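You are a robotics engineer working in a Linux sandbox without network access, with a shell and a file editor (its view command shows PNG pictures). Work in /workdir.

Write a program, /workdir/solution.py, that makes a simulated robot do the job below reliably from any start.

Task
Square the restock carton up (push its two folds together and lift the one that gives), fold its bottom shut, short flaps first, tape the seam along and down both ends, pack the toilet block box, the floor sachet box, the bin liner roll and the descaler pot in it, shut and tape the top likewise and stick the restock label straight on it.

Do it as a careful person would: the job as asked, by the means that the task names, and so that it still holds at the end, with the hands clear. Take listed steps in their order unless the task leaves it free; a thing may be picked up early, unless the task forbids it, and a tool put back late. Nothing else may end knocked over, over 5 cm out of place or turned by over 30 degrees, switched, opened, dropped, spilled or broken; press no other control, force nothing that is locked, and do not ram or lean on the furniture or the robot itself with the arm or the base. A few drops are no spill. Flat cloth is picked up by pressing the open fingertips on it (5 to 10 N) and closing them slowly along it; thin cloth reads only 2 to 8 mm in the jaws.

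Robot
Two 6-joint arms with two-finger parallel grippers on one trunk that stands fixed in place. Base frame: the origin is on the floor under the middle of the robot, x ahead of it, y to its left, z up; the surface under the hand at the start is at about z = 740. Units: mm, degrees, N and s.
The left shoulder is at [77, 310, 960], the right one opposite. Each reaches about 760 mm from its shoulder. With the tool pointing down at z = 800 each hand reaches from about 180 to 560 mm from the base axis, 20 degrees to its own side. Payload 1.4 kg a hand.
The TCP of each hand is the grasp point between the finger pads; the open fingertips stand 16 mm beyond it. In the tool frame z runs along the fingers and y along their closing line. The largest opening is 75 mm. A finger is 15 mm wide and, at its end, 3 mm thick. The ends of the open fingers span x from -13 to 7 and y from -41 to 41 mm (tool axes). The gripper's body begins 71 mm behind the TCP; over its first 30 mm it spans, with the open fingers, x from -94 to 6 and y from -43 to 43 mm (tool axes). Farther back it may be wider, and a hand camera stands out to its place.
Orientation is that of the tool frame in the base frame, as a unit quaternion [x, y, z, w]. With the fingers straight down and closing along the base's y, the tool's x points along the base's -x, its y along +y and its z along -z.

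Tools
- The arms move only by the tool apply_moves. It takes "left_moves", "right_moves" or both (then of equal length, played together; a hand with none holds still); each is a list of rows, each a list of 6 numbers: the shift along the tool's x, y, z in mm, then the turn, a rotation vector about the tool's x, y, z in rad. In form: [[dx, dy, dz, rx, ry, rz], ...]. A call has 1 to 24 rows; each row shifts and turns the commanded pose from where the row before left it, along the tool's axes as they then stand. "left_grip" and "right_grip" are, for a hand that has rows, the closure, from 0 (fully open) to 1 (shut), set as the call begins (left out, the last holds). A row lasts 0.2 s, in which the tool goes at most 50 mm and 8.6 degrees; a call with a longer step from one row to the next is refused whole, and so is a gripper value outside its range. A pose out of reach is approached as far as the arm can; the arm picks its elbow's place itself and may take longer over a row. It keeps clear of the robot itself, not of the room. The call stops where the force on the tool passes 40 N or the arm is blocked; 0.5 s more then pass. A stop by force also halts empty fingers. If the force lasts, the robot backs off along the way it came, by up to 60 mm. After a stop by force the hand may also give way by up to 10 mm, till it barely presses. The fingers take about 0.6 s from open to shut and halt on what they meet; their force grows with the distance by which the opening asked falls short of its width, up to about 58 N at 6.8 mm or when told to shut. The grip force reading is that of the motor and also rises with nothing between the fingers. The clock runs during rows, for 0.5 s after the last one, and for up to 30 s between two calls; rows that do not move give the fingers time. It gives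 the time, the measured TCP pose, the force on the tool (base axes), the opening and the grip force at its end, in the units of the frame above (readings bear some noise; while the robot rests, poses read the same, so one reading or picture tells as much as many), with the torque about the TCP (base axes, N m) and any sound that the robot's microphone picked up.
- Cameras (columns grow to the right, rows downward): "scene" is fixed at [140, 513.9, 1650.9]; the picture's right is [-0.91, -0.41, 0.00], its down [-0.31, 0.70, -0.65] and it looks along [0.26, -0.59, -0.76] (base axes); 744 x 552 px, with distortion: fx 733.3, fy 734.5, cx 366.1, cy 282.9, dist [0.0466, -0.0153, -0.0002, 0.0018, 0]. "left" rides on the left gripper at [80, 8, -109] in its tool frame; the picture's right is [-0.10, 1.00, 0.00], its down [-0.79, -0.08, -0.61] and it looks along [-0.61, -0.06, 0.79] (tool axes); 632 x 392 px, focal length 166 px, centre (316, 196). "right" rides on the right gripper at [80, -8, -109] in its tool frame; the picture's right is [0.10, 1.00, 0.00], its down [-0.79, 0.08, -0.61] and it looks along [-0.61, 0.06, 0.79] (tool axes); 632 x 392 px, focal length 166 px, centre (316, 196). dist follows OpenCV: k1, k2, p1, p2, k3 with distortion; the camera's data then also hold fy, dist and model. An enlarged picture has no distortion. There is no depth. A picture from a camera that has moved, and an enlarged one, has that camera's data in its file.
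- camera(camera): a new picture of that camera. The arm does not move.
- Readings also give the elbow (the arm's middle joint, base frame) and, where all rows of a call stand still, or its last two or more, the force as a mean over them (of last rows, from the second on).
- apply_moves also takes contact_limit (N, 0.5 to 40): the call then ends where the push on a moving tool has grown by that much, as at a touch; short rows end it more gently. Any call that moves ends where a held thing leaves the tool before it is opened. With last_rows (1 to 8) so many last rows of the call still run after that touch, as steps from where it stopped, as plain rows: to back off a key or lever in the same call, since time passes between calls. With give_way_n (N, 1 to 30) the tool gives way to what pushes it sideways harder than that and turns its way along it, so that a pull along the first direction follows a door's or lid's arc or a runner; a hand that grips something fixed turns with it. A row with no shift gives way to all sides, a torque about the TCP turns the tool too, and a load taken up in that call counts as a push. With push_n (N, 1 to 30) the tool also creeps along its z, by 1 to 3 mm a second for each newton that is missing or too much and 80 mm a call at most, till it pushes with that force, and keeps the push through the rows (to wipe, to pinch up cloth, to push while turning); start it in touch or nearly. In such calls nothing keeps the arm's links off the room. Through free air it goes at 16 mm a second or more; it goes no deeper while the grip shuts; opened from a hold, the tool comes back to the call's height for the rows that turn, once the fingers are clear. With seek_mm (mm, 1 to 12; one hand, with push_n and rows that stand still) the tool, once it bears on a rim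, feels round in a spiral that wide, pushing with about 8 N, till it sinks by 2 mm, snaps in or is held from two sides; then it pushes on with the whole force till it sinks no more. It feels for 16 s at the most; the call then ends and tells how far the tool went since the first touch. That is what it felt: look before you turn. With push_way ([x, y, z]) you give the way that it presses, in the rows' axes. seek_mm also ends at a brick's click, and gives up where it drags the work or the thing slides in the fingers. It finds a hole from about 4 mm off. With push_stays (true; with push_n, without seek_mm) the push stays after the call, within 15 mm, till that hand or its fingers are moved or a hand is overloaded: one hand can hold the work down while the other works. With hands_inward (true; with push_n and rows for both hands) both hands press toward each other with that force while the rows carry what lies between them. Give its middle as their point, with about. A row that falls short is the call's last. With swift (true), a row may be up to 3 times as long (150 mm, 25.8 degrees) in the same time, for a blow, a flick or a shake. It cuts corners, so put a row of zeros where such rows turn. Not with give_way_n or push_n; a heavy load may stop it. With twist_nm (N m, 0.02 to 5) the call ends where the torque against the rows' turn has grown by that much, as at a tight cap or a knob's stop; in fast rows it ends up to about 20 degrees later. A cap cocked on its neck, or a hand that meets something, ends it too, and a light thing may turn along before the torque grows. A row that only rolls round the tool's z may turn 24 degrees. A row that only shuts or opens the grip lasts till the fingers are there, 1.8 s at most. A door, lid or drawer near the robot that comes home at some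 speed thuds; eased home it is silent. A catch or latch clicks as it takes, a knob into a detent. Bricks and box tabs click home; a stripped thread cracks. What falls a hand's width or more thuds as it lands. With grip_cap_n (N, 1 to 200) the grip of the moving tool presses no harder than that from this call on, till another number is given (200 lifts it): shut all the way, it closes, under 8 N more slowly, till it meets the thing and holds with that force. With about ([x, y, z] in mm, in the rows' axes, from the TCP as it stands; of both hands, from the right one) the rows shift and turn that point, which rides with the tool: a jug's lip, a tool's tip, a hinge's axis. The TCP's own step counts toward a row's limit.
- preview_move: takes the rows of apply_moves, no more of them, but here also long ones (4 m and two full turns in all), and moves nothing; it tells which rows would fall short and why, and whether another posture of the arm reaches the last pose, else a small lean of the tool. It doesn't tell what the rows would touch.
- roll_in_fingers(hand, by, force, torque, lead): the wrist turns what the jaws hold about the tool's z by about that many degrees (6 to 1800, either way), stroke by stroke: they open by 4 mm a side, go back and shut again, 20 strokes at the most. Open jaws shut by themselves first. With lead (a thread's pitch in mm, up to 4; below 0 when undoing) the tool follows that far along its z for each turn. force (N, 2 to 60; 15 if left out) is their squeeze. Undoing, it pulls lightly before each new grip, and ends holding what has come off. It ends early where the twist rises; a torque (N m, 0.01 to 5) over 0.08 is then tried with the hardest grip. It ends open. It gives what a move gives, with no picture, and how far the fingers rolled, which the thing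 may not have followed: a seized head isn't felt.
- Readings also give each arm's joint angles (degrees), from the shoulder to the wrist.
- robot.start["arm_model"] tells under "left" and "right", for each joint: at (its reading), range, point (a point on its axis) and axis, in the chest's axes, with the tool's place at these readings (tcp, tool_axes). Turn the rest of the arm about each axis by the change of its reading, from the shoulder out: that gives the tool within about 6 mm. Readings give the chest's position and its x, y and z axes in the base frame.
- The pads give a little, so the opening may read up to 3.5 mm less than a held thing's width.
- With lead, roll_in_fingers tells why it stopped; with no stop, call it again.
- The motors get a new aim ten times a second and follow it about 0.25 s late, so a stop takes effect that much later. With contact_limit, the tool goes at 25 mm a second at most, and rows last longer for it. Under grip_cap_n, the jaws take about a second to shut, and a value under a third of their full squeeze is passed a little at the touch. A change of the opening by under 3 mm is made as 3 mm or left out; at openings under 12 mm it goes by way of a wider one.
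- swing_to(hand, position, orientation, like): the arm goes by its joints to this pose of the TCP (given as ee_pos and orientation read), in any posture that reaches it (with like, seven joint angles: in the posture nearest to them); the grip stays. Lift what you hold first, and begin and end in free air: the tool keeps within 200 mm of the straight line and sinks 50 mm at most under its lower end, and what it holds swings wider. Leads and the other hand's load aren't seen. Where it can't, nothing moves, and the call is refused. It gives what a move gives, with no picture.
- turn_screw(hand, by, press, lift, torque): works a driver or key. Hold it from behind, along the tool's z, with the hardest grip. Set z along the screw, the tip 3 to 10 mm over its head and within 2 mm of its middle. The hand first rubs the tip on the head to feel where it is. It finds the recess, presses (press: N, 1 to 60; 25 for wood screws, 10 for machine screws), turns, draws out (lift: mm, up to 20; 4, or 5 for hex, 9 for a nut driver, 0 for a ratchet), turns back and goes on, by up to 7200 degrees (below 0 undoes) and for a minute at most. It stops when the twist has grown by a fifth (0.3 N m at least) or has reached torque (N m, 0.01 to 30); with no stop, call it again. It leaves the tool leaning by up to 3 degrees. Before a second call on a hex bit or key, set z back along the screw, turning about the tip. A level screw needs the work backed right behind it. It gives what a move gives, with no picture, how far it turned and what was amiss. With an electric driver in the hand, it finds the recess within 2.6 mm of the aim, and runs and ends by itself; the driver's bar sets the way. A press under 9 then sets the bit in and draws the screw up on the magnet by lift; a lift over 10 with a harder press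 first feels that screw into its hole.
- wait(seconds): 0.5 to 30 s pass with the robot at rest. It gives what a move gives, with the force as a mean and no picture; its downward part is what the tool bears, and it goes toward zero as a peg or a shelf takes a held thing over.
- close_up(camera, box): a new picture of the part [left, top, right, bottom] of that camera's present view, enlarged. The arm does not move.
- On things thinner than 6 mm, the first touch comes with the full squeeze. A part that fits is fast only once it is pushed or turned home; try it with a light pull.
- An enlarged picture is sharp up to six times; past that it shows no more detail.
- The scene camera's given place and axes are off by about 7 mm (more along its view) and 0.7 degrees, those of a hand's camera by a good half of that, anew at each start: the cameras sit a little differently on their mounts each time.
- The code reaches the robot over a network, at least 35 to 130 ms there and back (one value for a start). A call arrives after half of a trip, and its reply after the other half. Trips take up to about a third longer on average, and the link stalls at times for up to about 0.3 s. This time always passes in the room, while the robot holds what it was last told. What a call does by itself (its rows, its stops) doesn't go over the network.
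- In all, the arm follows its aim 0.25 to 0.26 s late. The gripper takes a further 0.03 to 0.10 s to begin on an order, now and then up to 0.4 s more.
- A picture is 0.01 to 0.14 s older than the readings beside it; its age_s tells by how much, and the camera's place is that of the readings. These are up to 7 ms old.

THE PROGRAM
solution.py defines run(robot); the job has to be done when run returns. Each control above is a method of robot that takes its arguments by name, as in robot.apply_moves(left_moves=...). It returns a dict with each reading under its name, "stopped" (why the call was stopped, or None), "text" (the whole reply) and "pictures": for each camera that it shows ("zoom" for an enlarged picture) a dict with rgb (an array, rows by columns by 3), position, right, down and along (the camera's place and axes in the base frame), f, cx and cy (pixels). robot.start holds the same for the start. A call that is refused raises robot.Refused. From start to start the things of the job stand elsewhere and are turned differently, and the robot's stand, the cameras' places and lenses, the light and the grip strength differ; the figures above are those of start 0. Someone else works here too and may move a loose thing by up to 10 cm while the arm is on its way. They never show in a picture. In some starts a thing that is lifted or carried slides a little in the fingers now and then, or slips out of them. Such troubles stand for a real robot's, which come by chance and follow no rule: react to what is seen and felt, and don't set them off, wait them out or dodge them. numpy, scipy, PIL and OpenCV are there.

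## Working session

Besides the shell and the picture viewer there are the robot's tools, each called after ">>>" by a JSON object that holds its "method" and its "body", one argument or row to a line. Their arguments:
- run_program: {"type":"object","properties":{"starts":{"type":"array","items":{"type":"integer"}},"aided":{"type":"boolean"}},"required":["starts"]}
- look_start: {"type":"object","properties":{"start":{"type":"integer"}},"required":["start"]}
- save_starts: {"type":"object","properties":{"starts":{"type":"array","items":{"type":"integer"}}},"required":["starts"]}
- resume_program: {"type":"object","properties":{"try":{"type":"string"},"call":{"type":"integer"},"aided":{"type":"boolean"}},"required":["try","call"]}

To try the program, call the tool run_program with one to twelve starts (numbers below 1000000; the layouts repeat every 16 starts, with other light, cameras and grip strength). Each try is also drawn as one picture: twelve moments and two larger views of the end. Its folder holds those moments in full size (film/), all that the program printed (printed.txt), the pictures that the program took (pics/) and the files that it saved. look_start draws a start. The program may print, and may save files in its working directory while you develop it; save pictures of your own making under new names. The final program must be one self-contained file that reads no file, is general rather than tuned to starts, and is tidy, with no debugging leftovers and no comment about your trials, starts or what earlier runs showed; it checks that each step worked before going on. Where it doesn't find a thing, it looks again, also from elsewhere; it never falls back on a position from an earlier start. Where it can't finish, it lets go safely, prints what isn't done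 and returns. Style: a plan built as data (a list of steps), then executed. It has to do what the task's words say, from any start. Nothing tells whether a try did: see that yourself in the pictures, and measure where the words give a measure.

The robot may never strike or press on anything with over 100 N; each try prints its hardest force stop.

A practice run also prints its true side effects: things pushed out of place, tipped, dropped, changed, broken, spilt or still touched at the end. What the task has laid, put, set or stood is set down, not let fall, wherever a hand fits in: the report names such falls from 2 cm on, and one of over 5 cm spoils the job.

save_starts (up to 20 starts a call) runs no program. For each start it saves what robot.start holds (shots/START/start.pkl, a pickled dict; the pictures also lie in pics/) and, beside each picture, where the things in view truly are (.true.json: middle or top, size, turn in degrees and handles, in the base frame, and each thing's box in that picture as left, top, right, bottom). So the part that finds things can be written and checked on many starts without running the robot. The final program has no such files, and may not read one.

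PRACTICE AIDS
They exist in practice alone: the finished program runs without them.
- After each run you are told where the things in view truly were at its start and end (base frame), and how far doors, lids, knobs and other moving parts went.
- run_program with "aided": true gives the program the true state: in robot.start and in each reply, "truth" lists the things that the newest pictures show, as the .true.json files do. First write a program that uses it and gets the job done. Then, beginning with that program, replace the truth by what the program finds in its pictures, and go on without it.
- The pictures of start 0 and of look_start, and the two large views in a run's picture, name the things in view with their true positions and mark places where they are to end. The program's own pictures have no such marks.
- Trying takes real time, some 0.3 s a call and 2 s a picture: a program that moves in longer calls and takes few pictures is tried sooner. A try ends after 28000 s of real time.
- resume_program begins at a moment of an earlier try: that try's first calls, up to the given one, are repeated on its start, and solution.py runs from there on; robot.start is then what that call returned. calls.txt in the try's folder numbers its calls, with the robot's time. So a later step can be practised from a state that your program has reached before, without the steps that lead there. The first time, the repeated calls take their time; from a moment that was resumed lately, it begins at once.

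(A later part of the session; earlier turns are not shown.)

```bash
cd /workdir; cat scene.py
```

```text
from carton import *
from contextlib import contextmanager


class Scene(Sight):
    """The robot with what it knows of the things on the table."""

    def __init__(self, robot):
        super().__init__(robot)
        self.at, self.packed, self.lost = {}, {}, set()
        self.station = self.gun_home = self.held = self.label = None
        self.form, self.maybe, self.attempt = Form(), [], 0     # maybe: other poses and forms that the carton may be in

    @property
    def box(self):
        return self.at['carton']

    @box.setter
    def box(self, T):
        self.at['carton'] = T

    def reform(self, **changes):
        self.form = self.form._replace(**changes)

    def room(self, *but):
        """The table and all things on it but the opened carton and those named, as obstacles."""
        return [FLOOR] + [block(T @ pose(NONE, spin([1, 0, 0], slant)), size, centre) for name, T in self.at.items()
                          if name not in but for size, centre, slant in SOLIDS.get(name, ())]

    @contextmanager
    def without(self, *names):
        """Plan as if these things were not on the table."""
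        aside = {name: self.at.pop(name) for name in names if name in self.at}
        try:
            yield
        finally:
            self.at.update(aside)

    def shape(self, T=None, **changes):
        """The opened carton as obstacles, as it is or elsewhere and otherwise."""
        return carton(self.box if T is None else T, self.form._replace(**changes)) if 'carton' in self.at else []

    def model(self, name, T, form):
        return carton_model(T, form) if name == 'carton' else MODELS[name]

    def locate(self, name, views, reach, swing):
        """Fit a thing to the views, near where it is thought to be; False if they do not bear it out."""
        others = self.room(name)[1:] + (self.shape() if name != 'carton' else [])
        fits = [(*self.model(name, T, form).fit(views, T, reach, swing * (name != 'descaler pot'), others), form)
                for T, form in [(self.at[name], self.form)] + self.maybe * (name == 'carton')]
        T, shares, form = max(fits, key=lambda fit: fit[1] @ [0.3, 1])
        self.sighted(name, views, T, shares)
        good = (shares > {'table': (0.35, 0.15), 'carton': (0.4, 0.17)}.get(name, (0.55, 0.25))).all()
        if good:
            self.at[name], self.form, self.maybe = T, form, self.maybe * (name != 'carton')
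        return good

    def outline(self, name):
        return place(self.at[name], self.model(name, self.at[name], self.form).edges[::3])

    def look(self, name, reach=30, swing=12, arms=None):
        """Bring a camera to a thing and find it; if need be from other sides and farther afield. Returns the views."""
        rays, views = [], []
        for _ in range(4):
            points = self.outline(name)
            far = 150 + 0.55 * np.ptp(points, axis=0).max() + 0.5 * reach
            plans = {arm: self.lookout(arm, points.mean(0), far, self.room() + self.shape(), rays) for arm in arms or self.arms}
            arm = max(plans, key=lambda arm: plans[arm][2])
            if plans[arm][2] > -5:
                rays.append(plans[arm][1])
                self.reach(arm, plans[arm][0])
            views = views[-2:] + self.glance(points, reach)
            if views and self.locate(name, views, reach, swing):
                return views
            reach, swing = max(reach, 130), max(swing, 45)
        raise Failed(f'the {name} is not to be found')

    def confirm(self, name, arms=None):
        """Glance at a thing from where the hands are. Returns the small motion by which it is off its former place."""
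        before = self.at[name]
        views = self.glance(self.outline(name), arms=arms)
        if not (views and self.locate(name, views, 14, 6)):
            self.look(name, 130, 45, arms)
            raise Failed(f'the {name} was not where it had been')
        return self.at[name] @ np.linalg.inv(before)

    @staticmethod
    def shows(views, points, colour):
        """The share of this colour among the points, as far as the views have them in sight."""
        hits = known = 0
        for view in views:
            where = view.pixels(points)[None]
            sighted = cv2.remap(view.open, where, None, cv2.INTER_NEAREST) > 0
            hits += (sighted & (cv2.remap(view.colours, where, None, cv2.INTER_NEAREST) == list(COLOURS).index(colour))).sum()
            known += sighted.sum()
        return hits / max(known, len(points) / 4)

    def take_stock(self):
        """Calibrate the arms and find all things."""
        self.at = {}
        views = self.survey()
        for name, (middle, turn, reach, swing) in SEARCH.items():
            self.at[name] = pose(np.array(middle), spin(UP, turn))
            if not self.locate(name, views[::2] if name in GOODS else views, reach, swing):
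                self.look(name, max(reach), swing)
        self.gun_home = self.at['tape gun']

    def best(self, arm, tracks, obstacles, hand, what, liking=0):
        """The track with the most room, of candidates (N, K, 4, 4) with a list of obstacles for each moment."""
        scores = arm.rate(tracks, [[TRUNK, *self.room(), *more] for more in obstacles], hand)
        k = np.argmax(np.where(scores > 0, scores + liking, scores - 9))
        self.note(what, arm.name, 'score', scores[k], 'room', arm.joints(tracks[k])[1].min().round(), 'z', tracks[k, 0, :3, 2].round(1))
        if scores[k] <= 0:
            raise Failed(f'the {arm.name} hand cannot reach to {what}')
        return tracks[k]

    def stroke(self, arm, points, obstacles, hand, what, liking=0):
        track, score = arm.stroke(points, [[TRUNK, *self.room(), *more] for more in obstacles], hand, liking)
        self.note(what, arm.name, 'score', score, 'z', track[0, :3, 2].round(1), track[-1, :3, 2].round(1))
        if score <= 0:
            raise Failed(f'the {arm.name} hand cannot reach to {what}')
        return track

    def reach(self, arm, goal, width=None):
        self.travel(arm, goal, self.room() + self.shape(), width)

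    def gather(self, goals, widths):
        """Bring both hands to their poses, the left one first."""
        if clearance(*self.right.spheres(self.right.q, self.right.hand()), [self.left.body(goals[0])]) < 60:
            self.park(self.right)
        for arm, goal, width in zip(self.arms, goals, widths):
            self.reach(arm, goal, width)

    def withdraw(self, arm, want=35):
        """Draw a hand back and up from what it is close to."""
        ways = unit([way for way in np.transpose(grid([-1, 0, 1], [-1, 0, 1], [0, 1, 3])) if way.any()])
        turns = np.r_[[np.eye(3)], spin(np.r_[np.eye(3), -np.eye(3)], np.full(6, 4))]
        obstacles, track = [TRUNK, *self.room(), *self.shape(), self.other(arm).body()], [arm.aim]
        for _ in range(14):
            poses = pose(track[-1][:3, 3] + 18 * ways[:, None], turns @ track[-1][:3, :3]).reshape(-1, 4, 4)
            q, room = arm.joints(poses)
            gaps = clearance(*arm.spheres(q, arm.hand()), obstacles)
            merit = gaps + 3 * (room - 8).clip(None, 0) + np.repeat(7 * ways @ (UP - track[-1][:3, 2]), len(turns))
            track.append(poses[np.argmax(merit + np.tile(np.eye(len(turns))[0], len(ways)) * 2)])
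            if gaps[merit.argmax()] > want:
                break
        self.go(arm, track[1:], push=NONE, mm=18)

    def park(self, arm):
        if arm.side * arm.tip[1] < 380 or arm.tip[2] < 950:
            self.reach(arm, pose([300, 450 * arm.side, 1000], leaning(20 * arm.side, 15, 0)))

    def clear(self):
        """Park both hands; the one first that is not held in by the other."""
        try:
            self.park(self.left)
        except Failed:
            self.park(self.right)
            self.park(self.left)
        self.park(self.right)

    def settle(self, arm, point):
        """Make up for the joints' friction, till the tool's working point is at this place."""
        for _ in range(2):
            miss = point - arm.working
            if np.abs(miss).max() > 0.8:
                self.go(arm, shifted(arm.aim, miss.clip(-6, 6)))

    def pinch(self, arm):
        self.go(arm, arm.aim, width=0)
        if not 1 < arm.width < 7:
            raise Failed('the flap is not in the jaws')

    def inside(self, points):
        """How far points lie inside the table's edges."""
        return (TABLE_TOP - np.abs(place(np.linalg.inv(self.at['table']), points)[..., :2])).min(-1)

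    def facing(self, spot, height, turn):
        """The upright carton at a spot, its seam turned this far from the line to the right shoulder."""
        return pose([*spot[:2], height], spin(UP, heading(spot[:2] - np.array([60, -300])) + turn))


class Carrying(Scene):
    """Picking things up and setting them down."""

    @staticmethod
    def grips(name):
        """Poses of the tool, in a thing's frame, in which the jaws take it by its sides, and how handy they are."""
        if name == 'tape gun':
            lean, flip = grid(np.arange(15, 51, 7), [1, -1])
            return np.array([gun_grip(-200, *pair) for pair in zip(lean, flip)]), -lean / 300
        length, width, height = GOODS[name].size
        offsets, turns = (np.linspace(-1, 1, 5), [0, 180]) if length > width else ([0], np.arange(0, 360, 20))
        cants = [-20, 0, 20] if name == 'bin liner roll' else [0]
        along, lean, cant, turn = grid(np.multiply(offsets, 0.35 * (length - width)), np.arange(-48, 49, 8), cants, turns)
        points = np.c_[along, 0 * along, height / 2 - 12 + np.abs(cant) / 10]
        R = spin(UP, turn) @ spin([1, 0, 0], cant) @ leaning(0, lean, 0)
        return pose(points, R), -np.abs(along) / 80 - np.abs(lean) / 300 - np.abs(cant) / 100

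    def on_table(self, arm, name, spots, grips, more=()):
        """Scores of coming down on a thing at these spots in these grips."""
        down = (spots[:, None] @ grips).reshape(-1, 4, 4)
        return arm.rate(np.stack([shifted(down, 60 * UP), down], 1), [[TRUNK, *self.room(name), *(more or self.shape())]] * 2,
                        arm.hand(LOADS[name].width + 22)).reshape(len(spots), -1)

    def free_spots(self, name, xs, ys, turns, keep_out):
        """Poses in which a thing could lie on the table, clear of all else."""
        x, y, turn = grid(xs, ys, turns)
        spots = pose(np.c_[x, y, 0 * x + self.at[name][2, 3]], spin(UP, turn))[np.hypot(x - 60, np.abs(y) - 300) < 660]
        balls = LOADS[name].balls
        body = place(spots, balls[:, :3])
        clear = clearance(body, balls[:, 3], self.room(name)[1:] + self.shape()) > 28
        return spots[clear & (clearance(body, balls[:, 3], keep_out) > 5) & ((self.inside(body) - balls[:, 3]).min(1) > 10)]

    def transfer(self, name, spots, worth, arms):
        """The best way to bring a thing to one of these spots: its score, the arm, the grip and the spot."""
        grips, liking = self.grips(name)
        order = np.argsort(-worth)[:80]
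        ways = [(-1, None, None, None)]
        for arm in arms if len(spots) else ():
            picks = self.on_table(arm, name, self.at[name][None], grips)[0]
            ks = np.argsort(-picks.clip(None, 1) - liking)[:24]
            both = np.minimum(self.on_table(arm, name, spots[order], grips[ks]), picks[ks]).clip(None, 1)
            least = np.minimum(both, worth[order, None])
            i, k = np.unravel_index(np.argmax(least + (both + worth[order, None]) / 4 + liking[ks]), both.shape)
            ways.append((least[i, k], arm, grips[ks[k]], spots[order[i]]))
        return max(ways, key=lambda way: way[0])

    def fetch(self, name, arm, grip):
        """Take a thing and lift it."""
        load = LOADS[name]
        self.reach(arm, shifted(self.at[name] @ grip, 65 * UP), min(load.width + 34, 75))
        self.confirm(name, [arm])
        down = self.at[name] @ grip
        self.go(arm, [shifted(down, 45 * UP), down], width=min(load.width + 24, 75), mm=12)
        if arm.tip[2] > place(down, TIP)[2] + 14:
            raise Failed(f'the jaws do not get down round the {name}')
        self.go(arm, down, width=0, grip_cap_n=load.squeeze)
        self.watch('gripped', 400, self.at[name][:3, 3])
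        if abs(arm.width - load.width + 2) > 6:
            self.go(arm, down, width=min(load.width + 24, 75), grip_cap_n=200)
            raise Failed(f'the {name} is not in the jaws')
        inside = np.linalg.inv(grip)
        arm.held, arm.weight = np.c_[place(inside, load.balls[:, :3]), load.balls[:, 3]], (load.weight, place(inside, load.middle))
        self.held = name, arm, grip, self.at.pop(name)
        self.go(arm, shifted(down, 60 * UP), mm=15)

    def lower(self, way, opening=24):
        """Lower the held thing along tool poses, let it go and draw back the same way."""
        name, arm, grip, _ = self.held
        self.go(arm, way[:-1], mm=23)
        self.go(arm, way[-1], mm=9)
        self.watch('lowered', 400, way[-1][:3, 3])
        if arm.now[2, 3] > way[-1][2, 3] + 16:
            self.go(arm, way[-2::-1], mm=23)
            raise Failed(f'something is in the way of the {name}')
        arm.held, arm.weight, arm.point = NOTHING, (0.0, NONE), TIP
        self.go(arm, way[-1])
        self.go(arm, way[-1], width=min(LOADS[name].width + opening, 75), grip_cap_n=200)
        self.at[name], self.held = way[-1] @ np.linalg.inv(grip), None
        self.go(arm, way[-2::-1], mm=23)

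    def set_down(self, spot=None):
        """Set the held thing on the table, if no spot is given where it was taken from."""
        name, arm, grip, origin = self.held
        way = shifted((origin if spot is None else spot) @ grip, np.outer([65, 25, 0], UP))
        self.reach(arm, way[0])
        self.lower(way, 38 if name == 'tape gun' else 24)

    def carry(self, name, score, arm, grip, spot):
        self.note('carry', name, 'score', score, *(() if arm is None else (arm.name, spot[:2, 3].round(), round(heading(spot[:3, 0])))))
        if score <= 0:
            raise Failed(f'there is no place to put the {name}')
        self.park(self.other(arm))
        self.fetch(name, arm, grip)
        self.set_down(spot)

    def in_carton(self, arm, name, grips, box):
        """For each grip, the best tool pose in which a good comes to rest at its place in the carton, and its score."""
        (_, width, height), _, (x, y), turns = GOODS[name]
        turn, cant, inward = grid(turns, [12, 18, 24, 30] if y < 0 else [-4, 0, 4, 8], [0, 7])
        foot = np.c_[x - np.sign(x) * inward, y + 0 * cant, INSIDE + np.abs(sin(cant)) * width / 2]
        spots = box @ pose(foot, spin([1, 0, 0], cant * np.sign(y)) @ spin(UP, turn), -UP * height / 2)
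        down = spots[:, None] @ grips
        obstacles = [TRUNK, *self.room(name, 'flat carton'), *carton(box, Form((2,) * 4, SHUT))]
        scores = arm.rate(down.reshape(-1, 1, 4, 4), [obstacles], arm.hand(width + 6)).reshape(len(spots), -1)
        best = (scores.clip(None, 1.3) - cant[:, None] / 100 - inward[:, None] / 25).argmax(0), np.arange(len(grips))
        return down[best], scores[best]

    def way_in(self, arm, name, grip, down):
        """Tool poses that lead a good down between the flaps, as far from them as can be, and their score."""
        load = LOADS[name]
        hand = np.r_[arm.hand(load.width + 6), np.c_[place(np.linalg.inv(grip), load.balls[:, :3]), load.balls[:, 3] - 4]]
        blocks = self.shape(upper=(5,) * 4)
        obstacles = [[TRUNK, *self.room(name)[1:], *blocks[::3], *blocks[1::3]]]
        nudges = np.transpose(grid([-9, 0, 9], [-6, 0, 6], [21], [-0.09, 0, 0.09], [-0.09, 0, 0.09], [0]))
        R, effort = self.box[:3, :3], np.count_nonzero(nudges, axis=1) / 60
        shifts, turns = nudges[:, :3] @ R.T, R @ motion(nudges)[:, :3, :3] @ R.T
        ways = [(0, [down], 9)]
        for k in range(11):
            picks = np.flatnonzero(~nudges[:, 0].astype(bool) | (k > 1))
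            poses = np.concatenate([pose(way[0][:3, 3] + shifts[picks], turns[picks] @ way[0][:3, :3]) for _, way, _ in ways])
            scores = arm.rate(poses[:, None], obstacles, hand).reshape(len(ways), -1)
            costs = [[way[0]] for way in ways] + 4 * np.exp(-2 * scores.clip(None, 1.6)) + effort[picks]
            order = np.argsort(costs, axis=None)
            order = order[np.sort(np.unique(poses[order].reshape(-1, 16).round(1), axis=0, return_index=True)[1])[:12]]
            ways = [(costs.flat[i], [poses[i], *ways[i // len(picks)][1]], min(ways[i // len(picks)][2], scores.flat[i])) for i in order]
        return np.array(ways[0][1]), ways[0][2]

    def staging(self, name, box, keep_out, interim=-1.0):
        """The best way to bring a good to a free spot from where one hand can put it in the carton.
        A spot from where it can merely be taken again is worth `interim`."""
        grips, (length, width, _) = self.grips(name)[0], GOODS[name].size
        spots = self.free_spots(name, np.arange(-55, 640, 45), np.arange(-815, 420, 45), np.arange(0, 180 if length > width else 1, 20), keep_out)
        worth, standing = np.full(len(spots), -1.0), carton(box, Form(lower=SHUT))
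        for arm in self.arms if len(spots) else ():
            scores = self.in_carton(arm, name, grips, box)[1].clip(interim)
            ks = np.argsort(-scores - RANDOM.uniform(0, 0.01, len(scores)))[:18]
            worth = np.maximum(worth, np.minimum(self.on_table(arm, name, spots, grips[ks], standing), scores[ks]).max(1))
        return self.transfer(name, spots, worth - np.linalg.norm(spots[:, :3, 3] - self.at[name][:3, 3], axis=1) / 9000, self.arms)

    def intrusion(self, name, keep_out):
        balls = LOADS[name].balls
        return -clearance(place(self.at[name], balls[:, :3]), balls[:, 3], keep_out)

    def make_way(self, name):
        """Move the other good that is most in the way of taking this one or of handing it over. False if none can be."""
        others = [other for other in GOODS if other in self.at and other != name]
        with self.without(*others):
            spot = self.staging(name, self.box, [])[3]
        keep_out = [(np.array([T[:3, 3] for T in (spot, self.at[name]) if T is not None]), np.array([105.0]))]
        for other in sorted(others, key=lambda other: -self.intrusion(other, keep_out)):
            way = self.staging(other, self.box, keep_out, 0.45) if self.intrusion(other, keep_out) > 0 else (0,)
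            if way[0] > 0.1:
                self.carry(other, *way)
                return True
        return False

    def packing(self, name):
        """The best way to bring a good straight into the carton: its score, the arm, the grip and the track."""
        grips, liking = self.grips(name)
        options, ways = [], [(0, None, None, None)]
        for arm in self.arms:
            downs, scores = self.in_carton(arm, name, grips, self.box)
            picks = self.on_table(arm, name, self.at[name][None], grips)[0]
            scores = np.where(picks > 0.1, np.minimum(scores, picks + 0.2), -1)
            options += [(scores[k] + liking[k], scores[k], arm, grips[k], downs[k]) for k in np.argsort(-scores - liking)[:4]]
        for _, score, arm, grip, down in sorted(options, key=lambda option: -option[0])[:4]:
            if score > 0:
                track, free = self.way_in(arm, name, grip, down)
                ways.append((min(score, free + 0.3) + free / 10, arm, grip, track))
        return max(ways, key=lambda way: way[0])

    def pack(self, name):
        """Put a good in the carton. If no hand can do that well, first bring it to a spot where the other
        hand takes over, or clear its neighbours away."""
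        for tries_left in range(5, -1, -1):
            score, arm, grip, track = self.packing(name)
            if score > 0.45 or not tries_left:
                break
            detour = self.staging(name, self.box, [])
            if detour[0] > max(score + 0.1, 0.3) or not self.make_way(name):
                if detour[0] < score + 0.05:
                    break
                self.carry(name, *detour)
        self.note('pack', name, 'score', score, arm and arm.name)
        if score <= 0:
            raise Failed(f'no hand can bring the {name} into the carton')
        self.park(self.other(arm))
        self.fetch(name, arm, grip)
        self.reach(arm, track[0])
        self.lower(self.confirm('carton', [arm]) @ track, 7)
        self.watch('packed')
        self.tick_off(name, arm)

    def tick_off(self, name, arm):
        """See that a good lies in the carton."""
        x, y = grid(np.arange(-48, 49, 6), np.arange(-30, 31, 6))
        points = place(self.box, np.c_[GOODS[name].slot + np.c_[x, y], 0 * x + INSIDE + 38])
        share = self.shows(self.glance(points, arms=[arm]), points, GOODS[name].colour)
        self.note('in carton', name, share)
        if share < 0.02 and self.shows(self.look('carton'), points, GOODS[name].colour) < 0.01:
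            self.at[name][2, 3] = TABLE + GOODS[name].size[2] / 2
            self.at[name] = pose(self.at[name][:3, 3], spin(UP, heading(self.at[name][:3, 0])))
            self.look(name, 200, 180)
            raise Failed(f'the {name} has not come into the carton')
        self.packed[name] = self.at.pop(name)

    def gun_readying(self):
        """The best way to lay the tape gun so that the right hand can take it in the grip that it needs for taping."""
        name, right = 'tape gun', self.right
        spots = self.free_spots(name, np.arange(300, 720, 30), np.arange(-720, -300, 30), np.arange(-20, 90, 10), self.keep_out(45))
        worth = self.on_table(right, name, spots, TAPING_GRIP[None])[:, 0].clip(None, 1) if len(spots) else np.zeros(0)
        worth -= np.linalg.norm(place(spots, GUN_MIDDLE) - place(self.gun_home, GUN_MIDDLE), axis=1) / 600
        return self.transfer(name, spots, worth, [right])

    def ready_gun(self):
        if self.on_table(self.right, 'tape gun', self.at['tape gun'][None], TAPING_GRIP[None]).max() < 0.6:
            self.carry('tape gun', *self.gun_readying())

    def return_gun(self):
        name = 'tape gun'
        if np.linalg.norm(place(self.at[name], GUN[:, :3]) - place(self.gun_home, GUN[:, :3]), axis=1).max() > 25:
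            self.carry(name, *self.transfer(name, self.gun_home[None], np.ones(1), [self.right]))

    def keep_out(self, more=0):
        """The room that the carton needs about its station."""
        return [(np.array([[*self.station, TABLE + 20]]), np.array([195.0 + more]))]

    def let_go(self):
        """Stop pushing, let go of the carton, put back what is held, and draw both hands clear."""
        if self.held and self.held[1].width < LOADS[self.held[0]].width - 12:
            name, arm, grip, origin = self.held
            T = arm.now @ np.linalg.inv(grip)
            self.at[name], self.held = pose([*T[:2, 3], origin[2, 3]], spin(UP, heading(T[:3, 0]))), None
            arm.held, arm.weight = NOTHING, (0.0, NONE)
            self.lost.add(name)
        for arm in self.arms:
            keeps = self.held and arm is self.held[1] or self.label and arm is self.label[0]
            self.go(arm, arm.now, push=NONE, mm=12, **{} if keeps else dict(width=min(arm.width + 20, 75), grip_cap_n=200))
            arm.point = TIP
        if self.form.upper[2] > 60 and not self.form.taped:
            self.reform(upper=tuple(np.minimum(self.form.upper, (88, 88, 60, 50))))
        for arm in self.arms:
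            self.withdraw(arm)
        if self.held:
            self.park(self.other(self.held[1]))
            self.set_down()
        self.clear()

    def recover(self):
        """After a failure: let go, and look where things are now."""
        for _ in range(3):
            try:
                self.let_go()
                for name in sorted(self.lost):
                    self.look(name, 130, 180)
                    self.lost.remove(name)
                for name in {'carton', 'flat carton'} & set(self.at):
                    self.look(name, 50, 20)
                return
            except (Failed, self.robot.Refused) as trouble:
                print(f'While letting go: {trouble}.')
                self.trouble(trouble)
```

```bash
cd /workdir; sed -n 1,330p job.py
```

```text
from scene import *


class Opening(Carrying):
    """Making room, squaring the carton up and turning it."""

    def shove(self, name, goal, grips, force):
        """Move a thing over the table with two fingertips, each pressing at a point of it in a direction."""
        path = np.array([between(self.at[name], goal, t) for t in np.r_[0, np.linspace(0, 1, 5), 1]])
        gaps = np.r_[28, np.zeros(5), 28][:, None]
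        tracks, pushes = {}, {}
        for arm, (point, way) in zip(self.arms, grips):
            ways = path[:, :3, :3] @ way
            others = [[self.left.body(T, 0, 55)] for T in tracks[self.left]] if tracks else [
                [block(T, (400, 600, 2000), [point[0] - 250, 0, 0])] for T in path]
            shapes = [self.shape(T) + other for T, other in zip(path, others)]
            tracks[arm] = self.stroke(arm, place(path, point) - gaps * ways, shapes, arm.hand(0, 30), f'move the {name}', STANCES[:, :, 2] @ ways[3] * 2)
            pushes[arm] = force * ways
        self.gather([track[0] for track in tracks.values()], (0, 0))
        self.move({arm: track[1] for arm, track in tracks.items()}, mm=8)
        self.move({arm: track[1:6] for arm, track in tracks.items()}, {arm: push[1:6] for arm, push in pushes.items()}, mm=12, deg=4)
        self.move({arm: track[[5, 6]] for arm, track in tracks.items()}, {arm: np.zeros((2, 3)) for arm in self.arms}, mm=10)
        self.at[name] = goal
        self.watch('shoved', 700, goal[:3, 3])
        self.look(name, 50, 20)

    def move_carton(self, goal):
        self.shove('carton', goal, [([side * (LONG / 2 + 4), 0, 20], [-side, 0, 0]) for side in (1, -1)], 8)

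    def squaring(self, flat):
        """For each hand: the best track along which to open a flat carton, the point that does it, and its score."""
        along, near = flat[:3, 0], flat[:3, 1]
        inward, away, flip = grid([24, 30, 36, 43], np.arange(-10, 51, 6), [1, -1])
        arc = np.array([0, 30, 60, 90, 115, 140])
        paths = {self.left: [[FOLD_A + 12, 0, 1], [FOLD_A - 5, 0, 1]],
                 self.right: np.r_[[[FOLD_C - 22, 0, 0]], np.c_[FOLD_B - 175 * cos(arc), 0 * arc, 7 + 165 * sin(arc)]]}
        plans = {}
        for arm, path in paths.items():
            way = -UP - arm.side * np.outer(np.tan(np.radians(inward)), along) - np.outer(np.tan(np.radians(away)), near)
            point = TIP - np.outer(flip, [0, 20, 0]) * (arm is self.right)
            tracks = pose(place(flat, path), axes(way, flip[:, None] * near)[:, None], point[:, None])
            scores = arm.rate(tracks, [[TRUNK, *self.room('flat carton')]] * len(path), arm.hand(40 * (arm is self.right), 35))
            liking = -np.abs(away - 16) / 80 - np.abs(inward - (43 if arm is self.left else 30)) / 25
            k = np.argmax(np.where(scores > 0, scores.clip(None, 1) + liking, scores - 9))
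            plans[arm] = tracks[k], point[k], scores[k]
        return plans

    def choose_station(self):
        """The spot nearest to the arms' favourite where the carton has room to stand and turn."""
        spots = np.transpose(grid(np.arange(400, 490, 10), np.arange(-190, -80, 10), [TABLE + 20]))
        lack = (140 - self.inside(spots)).clip(0) + (185 - clearance(spots[:, None] + [NONE, 40 * UP], 0, self.room('flat carton')[1:])).clip(0)
        self.station = spots[np.argmin(2 * lack + np.linalg.norm(spots[:, :2] - STATION, axis=1)), :2]

    def squaring_place(self):
        """The pose nearest to the flat carton's own at which both hands reach its folds well."""
        flat = self.at['flat carton']
        x, y, turn = grid(*[np.arange(-200, 201, 25)] * 2, np.arange(-45, 46, 15))
        poses = pose(flat[:3, 3] + np.c_[x, y, 0 * x], spin(UP, turn) @ flat[:3, :3])
        rim = dotted(rectangle(FOLD_C, FOLD_A, -136, 136, 4), 60)[0]
        away = np.linalg.norm(place(poses, rim) - place(flat, rim), axis=-1).mean(1)
        free = clearance(place(poses, rim), 0, self.room('flat carton')[1:]) > 25
        free = free & (self.inside(place(poses, rim)).min(1) > -20) | (away < 1)
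        for goal in poses[free][np.argsort(away[free])]:
            if min(score for _, _, score in self.squaring(goal).values()) > (0.5 if np.allclose(goal, flat) else 1.1):
                return goal
        raise Failed('there is no place to square the carton up')

    def clear_goods(self, flats):
        """Move the goods that lie where the flat carton or the opened one needs room, or that it would shut in."""
        keep_out = self.keep_out() + [block(flat, (440, 300, 200), [-80, 0, 0]) for flat in flats]
        with self.without('flat carton', *GOODS):
            keep_out += [arm.body(plan[0][0], 40, 15) for arm, plan in self.squaring(flats[-1]).items()]
            guns = [T for T in (self.at['tape gun'], self.gun_readying()[3]) if T is not None]
        keep_out += [(place(T, GUN[:, :3]), GUN[:, 3] + 32) for T in guns]
        box = self.facing(self.station, UPRIGHT, PACKING)
        for name in [*GOODS] * 2:
            later = max(self.on_table(arm, name, self.at[name][None], self.grips(name)[0], carton(box, Form(lower=SHUT))).max()
                        for arm in self.arms)
            if self.intrusion(name, keep_out) > 5 or later < 0.2:
                way = self.staging(name, box, keep_out, 0.45)
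                if way[0] > 0.12:
                    self.carry(name, *way)

    def make_room(self):
        """Choose where the carton is to stand, clear the goods from there and slide the flat carton within reach."""
        if 'carton' in self.at:
            return
        with self.without(*GOODS):
            self.choose_station()
            flat, goal = self.at['flat carton'], self.squaring_place()
        self.note('station', self.station, 'flat', step(flat, goal))
        if not np.allclose(goal, flat):
            self.clear_goods([between(flat, goal, t) for t in np.linspace(0, 1, 4)])
            self.shove('flat carton', goal, [([x, 0, 12], -UP) for x in (70, -90)], 7)
        self.clear_goods([self.at['flat carton']])
        self.choose_station()

    def square_up(self):
        """Push the two folds together, lift the one that gives, and bend the walls over till they stay square."""
        left, right = self.arms
        if 'carton' in self.at:
            return
        plans = self.squaring(self.at['flat carton'])
        self.note('square', 'both', 'score', min(plan[2] for plan in plans.values()))
        if min(score for _, _, score in plans.values()) <= 0:
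            raise Failed('the hands cannot reach the folds')
        self.gather([shifted(track[0], 70 * UP) for track, _, _ in plans.values()], (0, 40))
        self.confirm('flat carton')
        flat, right.point = self.at['flat carton'], plans[right][1]
        along = flat[:3, 0]

        def to(arm, point):
            return pose(point, plans[arm][0][0, :3, :3], arm.point)

        def arc(angles, lower=0):
            angles, lower = np.asarray(angles), np.asarray(lower)
            return to(right, fold + np.outer(172 - 172 * cos(angles) - 0.5 * lower, along) + np.outer(172 * sin(angles) - lower, UP))

        def squeeze(force, track):
            track = np.reshape(track, (-1, 4, 4))
            self.move({left: [left.aim] * len(track), right: track}, {left: -force * along - 8 * UP, right: force * along}, mm=4)
            if np.linalg.norm(right.working - place(right.aim, right.point)) > 12 + force:
                raise Failed('a fingertip has slipped off its fold')
            return np.linalg.norm(left.working - right.working)

        spots = {left: place(flat, [FOLD_A + 11, 0, 0]), right: place(flat, [FOLD_C - 16, 0, 0])}
        self.move({arm: to(arm, spot + np.outer([25, 8], UP)) for arm, spot in spots.items()}, mm=10)
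        self.move({arm: to(arm, spot) for arm, spot in spots.items()}, dict.fromkeys(self.arms, -2 * UP), mm=3)
        table = right.working[2]
        self.note('table', left.working, right.working)
        if max(table, left.working[2]) > TABLE + 12:
            raise Failed('a fingertip has not come down on the table')
        self.move({left: to(left, left.working), right: to(right, right.working + 6 * UP)}, {left: -8 * UP, right: NONE})
        fold = np.r_[(left.working - (FOLD_A - FOLD_C + 4) * along)[:2], table + 5]
        self.go(right, to(right, fold), mm=4)
        self.go(right, to(right, fold + 3 * along), push=3 * along, mm=4)
        fold, hardest = right.working - 1.5 * along, min(20, right.strength(along))
        for rise in np.array([7, 6, 8, 5, 8.8]) - self.attempt % 3:
            fold[2], miss = table + rise, 0
            for _ in range(4):
                self.go(right, to(right, fold - 7 * along - miss * UP), push=NONE, mm=3)
                self.go(right, shifted(right.aim, 9 * along), mm=2)
                self.note(rise, right.working - fold)
                if abs(right.working[2] - fold[2]) < 1:
                    break
                miss += 0.8 * (right.working[2] - fold[2])
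            squeeze(4, right.aim)
            shut = squeeze(10, to(right, right.working - 1.5 * along + UP))
            squeeze(hardest, shifted(right.aim, 10 * UP))
            self.go(right, arc([8, 14]), mm=4)
            span = squeeze(10, arc([22, 30]))
            self.watch('lifted', 600, flat[:3, 3] - 85 * along)
            self.note(shut, span)
            if span < shut - 7:
                break
            squeeze(4, arc([20, 10, 0]))
        else:
            raise Failed('the flat carton does not give')
        flat = shifted(flat, along * ((left.working - flat[:3, 3]) @ along - FOLD_A))
        angles = np.arange(35, 91, 5)
        forces = np.interp(angles, [35, 60, 90], [7, 4, 3])[:, None] * along
        self.move({left: [left.aim] * len(angles), right: arc(angles, np.interp(angles, [35, 80], [0, 20]))},
                  {left: -forces - 6 * UP, right: forces - 3 * UP}, mm=15)
        self.move({left: left.aim, right: right.aim}, {left: NONE, right: along - 12 * UP})
        del self.at['flat carton']
        self.box = pose(place(flat, [-15, 0, WIDE / 2]), axes(flat[:3, 1], along))
        self.go(left, shifted(left.aim, 25 * along + 30 * UP))
        self.park(left)
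        self.watch('pressed', 600, flat[:3, 3] + 80 * UP)
        self.go(right, shifted(arc(np.arange(95, 141, 5), 18), -10 * along), push=-5 * UP, mm=10)
        self.watch('over', 600, flat[:3, 3] + 80 * UP)
        self.go(right, shifted(arc(np.arange(135, 84, -5), 18), -10 * along), push=-2 * UP, mm=15)
        self.go(right, [shifted(right.aim, 25 * UP - 8 * along), shifted(right.aim, 55 * UP - 50 * along)], push=NONE, mm=12)
        right.point = TIP
        self.box, self.form = shifted(self.box, -30 * along), Form(corner=80)
        self.look('carton', 50, 15)

    def stand_up(self, height, turn):
        """Tip the carton, which lies open toward the robot, upright by its upper long flap."""
        arm, start, goal = self.right, self.box, self.facing(self.station, height, turn)
        if start[2, 2] > 0.5:
            return
        edge = np.array([0, WIDE / 2 + 2, TABLE - goal[2, 3]])
        here = pose(place(start, edge), start[:3, :3])
        there = pose(place(goal, edge), goal[:3, :3] @ spin([1, 0, 0], -90))
        pivots = np.array([here] * 4 + [shifted(here, 22 * UP), shifted(there, 22 * UP)] + [there] * 5)
        skew, flip = grid(np.arange(-45, 46, 15), [1, -1])
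        corners = np.transpose(grid([-122, 122], [-87], [edge[2], 50]))
        plans = []
        for tip, top in zip(*grid([28, 36, 45], [62, 70, 80, 90])):
            angles = np.r_[0, 0, tip / 2, tip, tip, 50, 50, top, (top + 90) / 2, 90, 90]
            boxes = pivots @ pose(NONE, spin([1, 0, 0], angles), edge)
            loose = spin([-1, 0, 0], angles - angles.clip(tip, top))
            jaws = loose @ (spin([0, 1, 0], skew) @ axes(-UP, flip[:, None] * [1, 0, 0]))[:, None]
            tracks = boxes @ pose([-WIDE / 2 * cos(self.form.corner), -WIDE / 2, RIM[3] + 62], jaws)
            tracks[:, [0, -1]] = tracks[:, [0, -1]] @ pose(-55 * UP)
            scores = arm.rate(tracks, [[TRUNK, *self.room(), *self.shape(T)[:-2]] for T in boxes], arm.hand(50))
            scores = np.minimum(scores, 0.5 + clearance(place(boxes, corners), 0, self.room()[1:]).min() / 30)
            merit = np.where(scores > 0, scores.clip(None, 0.8) - np.abs(skew) / 200 + (tip + top) / 150, scores - 9)
            plans.append((merit.max(), tracks[merit.argmax()], top))
        merit, track, top = max(plans, key=lambda plan: plan[0])
        self.note('stand up', 'right', 'score', merit, 'top', top, 'z', track[0, :3, 2].round(1))
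        if merit < -1:
            raise Failed('the right hand cannot reach to stand the carton up')
        self.park(self.left)
        self.reach(arm, track[0], 60)
        track[:5] = self.confirm('carton', [arm]) @ track[:5]
        self.go(arm, track[1:4], mm=11)
        self.pinch(arm)
        self.watch('pinched')
        self.maybe = [(goal, self.form)]
        self.go(arm, track[4:7], mm=15, deg=4)
        self.go(arm, track[7], mm=10, deg=3)
        self.watch('tipped')
        self.go(arm, arm.aim, width=18)
        self.go(arm, track[8:10], mm=10)
        self.go(arm, arm.aim, width=44)
        self.go(arm, shifted(track[10], 10 * UP), mm=14)
        self.box, self.maybe = goal, [(goal @ pose(edge, spin([1, 0, 0], -90), edge), self.form)]
        self.look('carton', 40, 15)
        if self.box[2, 2] < 0.5:
            raise Failed('the carton has fallen back')

    def turn_over(self):
        """Clamp the carton between the hands by its end walls, give it a quarter turn and set it down on its side."""
        left, right = self.arms
        if self.box[2, 2] < 0.5:
            return
        start, form = self.box @ pose(NONE, spin([1, 0, 0], 180)), Form(lower=SHUT)
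        goal = self.facing(self.station + [35, 0], TABLE + WIDE / 2 + 2, 85)
        seam = start[:3, 0]
        part = np.r_[0, 0, 0, np.linspace(0, 1, 7), 1, 1]
        heights = TABLE + 136 * cos(90 * part) + 87 * sin(90 * part) + [0, 0, 16, 30, 26, 24, 24, 26, 30, 26, -2, 0]
        spots = start[:2, 3] + part[:, None] * (goal[:2, 3] - start[:2, 3])
        turns = spin(UP, wrap(heading(goal[:3, 0]) - heading(seam)) * part) @ spin(seam, 90 * part)
        boxes = pose(np.c_[spots, heights], turns @ start[:3, :3])
        shapes = [carton(T, form) for T in boxes]
        inward = -boxes[:, :3, 0]
        reach = -inward * np.r_[LONG / 2 + 28, np.full(10, LONG / 2 + 5), LONG / 2 + 28][:, None]
        drives, pivots = place(boxes, [0, -26, 0]) + reach, place(boxes, [0, -42, 0]) - reach
        twist, first, last = grid(np.arange(0, 360, 15), np.arange(-40, 51, 10), np.arange(-40, 51, 10))
        across = (turns @ (spin(seam, twist) @ UP)[:, None, :, None])[..., 0]
        lean = (first[:, None] + (last - first)[:, None] * part)[..., None]
        R = axes(cos(lean) * inward - sin(lean) * across, across)
        drive = self.best(left, pose(drives, R, TIP), shapes, left.hand(75, 30), 'turn the carton')
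        pivot = self.best(right, pose(pivots, STANCES[:, None], TIP), shapes,
                          right.hand(0, 50), 'turn the carton', STANCES[:, :, 2] @ -inward[5] / 3)
        self.gather([drive[0], pivot[0]], (75, 0))
        self.maybe = [(boxes[-1], form)]
        self.move({left: drive[1], right: pivot[1]}, mm=8)
        self.move({left: drive[1], right: pivot[1]}, {left: 8 * inward[1], right: -8 * inward[1]})
        for rows in (slice(2, 6), slice(6, 8), slice(8, 10)):
            self.move({left: drive[rows], right: pivot[rows]}, {left: 8 * inward[rows], right: -8 * inward[rows]}, mm=15, deg=4)
            self.watch('turning')
        self.move({left: drive[-2], right: pivot[-2]}, mm=10)
        self.move({left: drive[-2], right: pivot[-2]}, {left: NONE, right: NONE})
        self.move({left: drive[-1], right: pivot[-1]}, mm=10)
        self.maybe, self.box, self.form = [(self.box, self.form)], boxes[-1], form
        self.watch('set down')
        self.look('carton', 50, 15)
        if self.box[2, 2] > 0.5:
            raise Failed('the carton has not turned')


class Closing(Opening):
    """Folding and taping the upper end of the carton."""

    def flap_point(self, k, angles, radii, along=0):
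        """Where a fingertip lies on the outside of an upper flap at these angles, and the flap's outward normals."""
        frames = self.box @ shifted(flap_frame(k, angles), [along, 0, 0])
        return frames[:, :3, 3] + 5 * frames[:, :3, 0] + np.reshape(radii, (-1, 1)) * frames[:, :3, 2], frames[:, :3, 0]

    def bears(self, arm, what):
        """Check that a hand which presses on the flaps has come down to the carton's top, and no farther."""
        self.note('bears', arm.name, place(np.linalg.inv(self.box), arm.tip) - TOP * UP)
        if not -22 < arm.tip[2] - self.box[2, 3] - TOP < 22:
            raise Failed(f'{what} not lie flat')

    def fold_short(self):
        """Bend both short flaps in, so far that they spring back to lie nearly flat."""
        if self.form.upper[2]:
            return
        angles = np.r_[-15, np.linspace(0, 124, 10)]
        shapes = [self.shape(upper=(max(a, 0) + 10, max(a, 0) + 10, 0, 0), corner=90) for a in angles]
        tracks, pushes = {}, {}
        for k, arm in enumerate(self.arms):
            beyond = block(self.box, (300, 300, 2000), [-arm.side * 130, 0, 0])
            points, normals = self.flap_point(k, angles, np.interp(angles, [0, 90], [70, 64]))
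            others = [[self.left.body(T, 0)] for T in tracks[self.left]] if k else [[beyond]] * len(angles)
            tracks[arm] = self.stroke(arm, points, [s + o for s, o in zip(shapes, others)], arm.hand(0, 30), 'fold a short flap')
            pushes[arm] = -normals * np.interp(angles, [0, 15, 60, 100], [0, 3.5, 7, 5])[:, None]
        self.gather([track[0] for track in tracks.values()], (0, 0))
        self.move({arm: track[1:] for arm, track in tracks.items()}, {arm: f[1:] for arm, f in pushes.items()}, mm=8)
        self.watch('short in')
        lowest = max(arm.tip[2] for arm in self.arms) - self.box[2, 3]
        self.move({arm: shifted(arm.aim, 75 * UP + 10 * arm.side * self.box[:3, 0]) for arm in self.arms}, dict.fromkeys(self.arms, NONE), mm=15)
        self.reform(upper=(65, 65, 0, 0), corner=90)
        self.watch('free')
        views, angles = self.look('carton'), np.arange(-10, 101, 4)
        edges = np.array([MODELS['short flap'].agreement(self.box @ flap_frame(k, angles), views, 1.5, self.shape()[::3], 300)[1] for k in (0, 1)])
        self.note('short flaps', lowest, angles[edges.argmax(1)], edges[:, angles < 25].max(1) * 100, edges[:, angles > 40].max(1) * 100)
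        if lowest > TOP or (edges[:, angles < 25].max(1) > edges[:, angles > 40].max(1) + 0.15).any():
            raise Failed('a short flap is still up')

    def pinch_track(self, k, angles, boxes, others):
        """Poses in which the left hand holds the end of a long flap at these angles; first and last stand back."""
        side = 1 if k == 2 else -1
        skew, flip = grid(np.arange(30, 91, 10), [1, -1])
        jaws = spin([side, 0, 0], skew) @ axes(-UP, flip[:, None] * [0, 1, 0])
        tracks = boxes @ flap_frame(k, np.array(angles)) @ pose([0, -100 * side, 64], jaws)[:, None]
        tracks[:, [0, -1]] = tracks[:, [0, -1]] @ pose(-60 * UP)
        shapes = [self.shape(T, upper=(90, 90, *self.form.upper[2:])) for T in boxes]
        shapes = [shape[:3 * k + 1] + shape[3 * k + 2:] + more for shape, more in zip(shapes, others)]
        return self.best(self.left, tracks, shapes, self.left.hand(24, 20), 'bend a long flap')

    def bend_near(self):
        """Hold both short flaps down with the right hand while the left bends the near flap over them
        and draws the carton round by it."""
        left, right, box = self.left, self.right, self.box
        if self.form.upper[2]:
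            return
        goal = self.facing(self.station, box[2, 3], TAPING)
        head = np.arange(-20, 21, 5)
        bar = pose(place(box, [56, -15, RIM[0] + 2]), leaning(heading(box[:3, 0]) + head, 39, 180), TIP)
        bar = self.best(right, shifted(bar[:, None], np.outer([50, 0], UP)), [self.shape(upper=(115, 115, 0, -60))] * 2,
                        right.hand(0, 20), 'hold the short flaps', -np.abs(head) / 20)
        boxes = np.array([box] * 6 + [between(box, goal, 0.5)] + [goal] * 3)
        track = self.pinch_track(2, [0, 0, 20, 38, 66, 38, 38, 38, 57, 57], boxes, [[right.body(bar[1], 0)]] * 4 + [[]] * 6)
        self.gather([track[0], bar[0]], (50, 0))
        self.go(left, track[1], mm=15)
```

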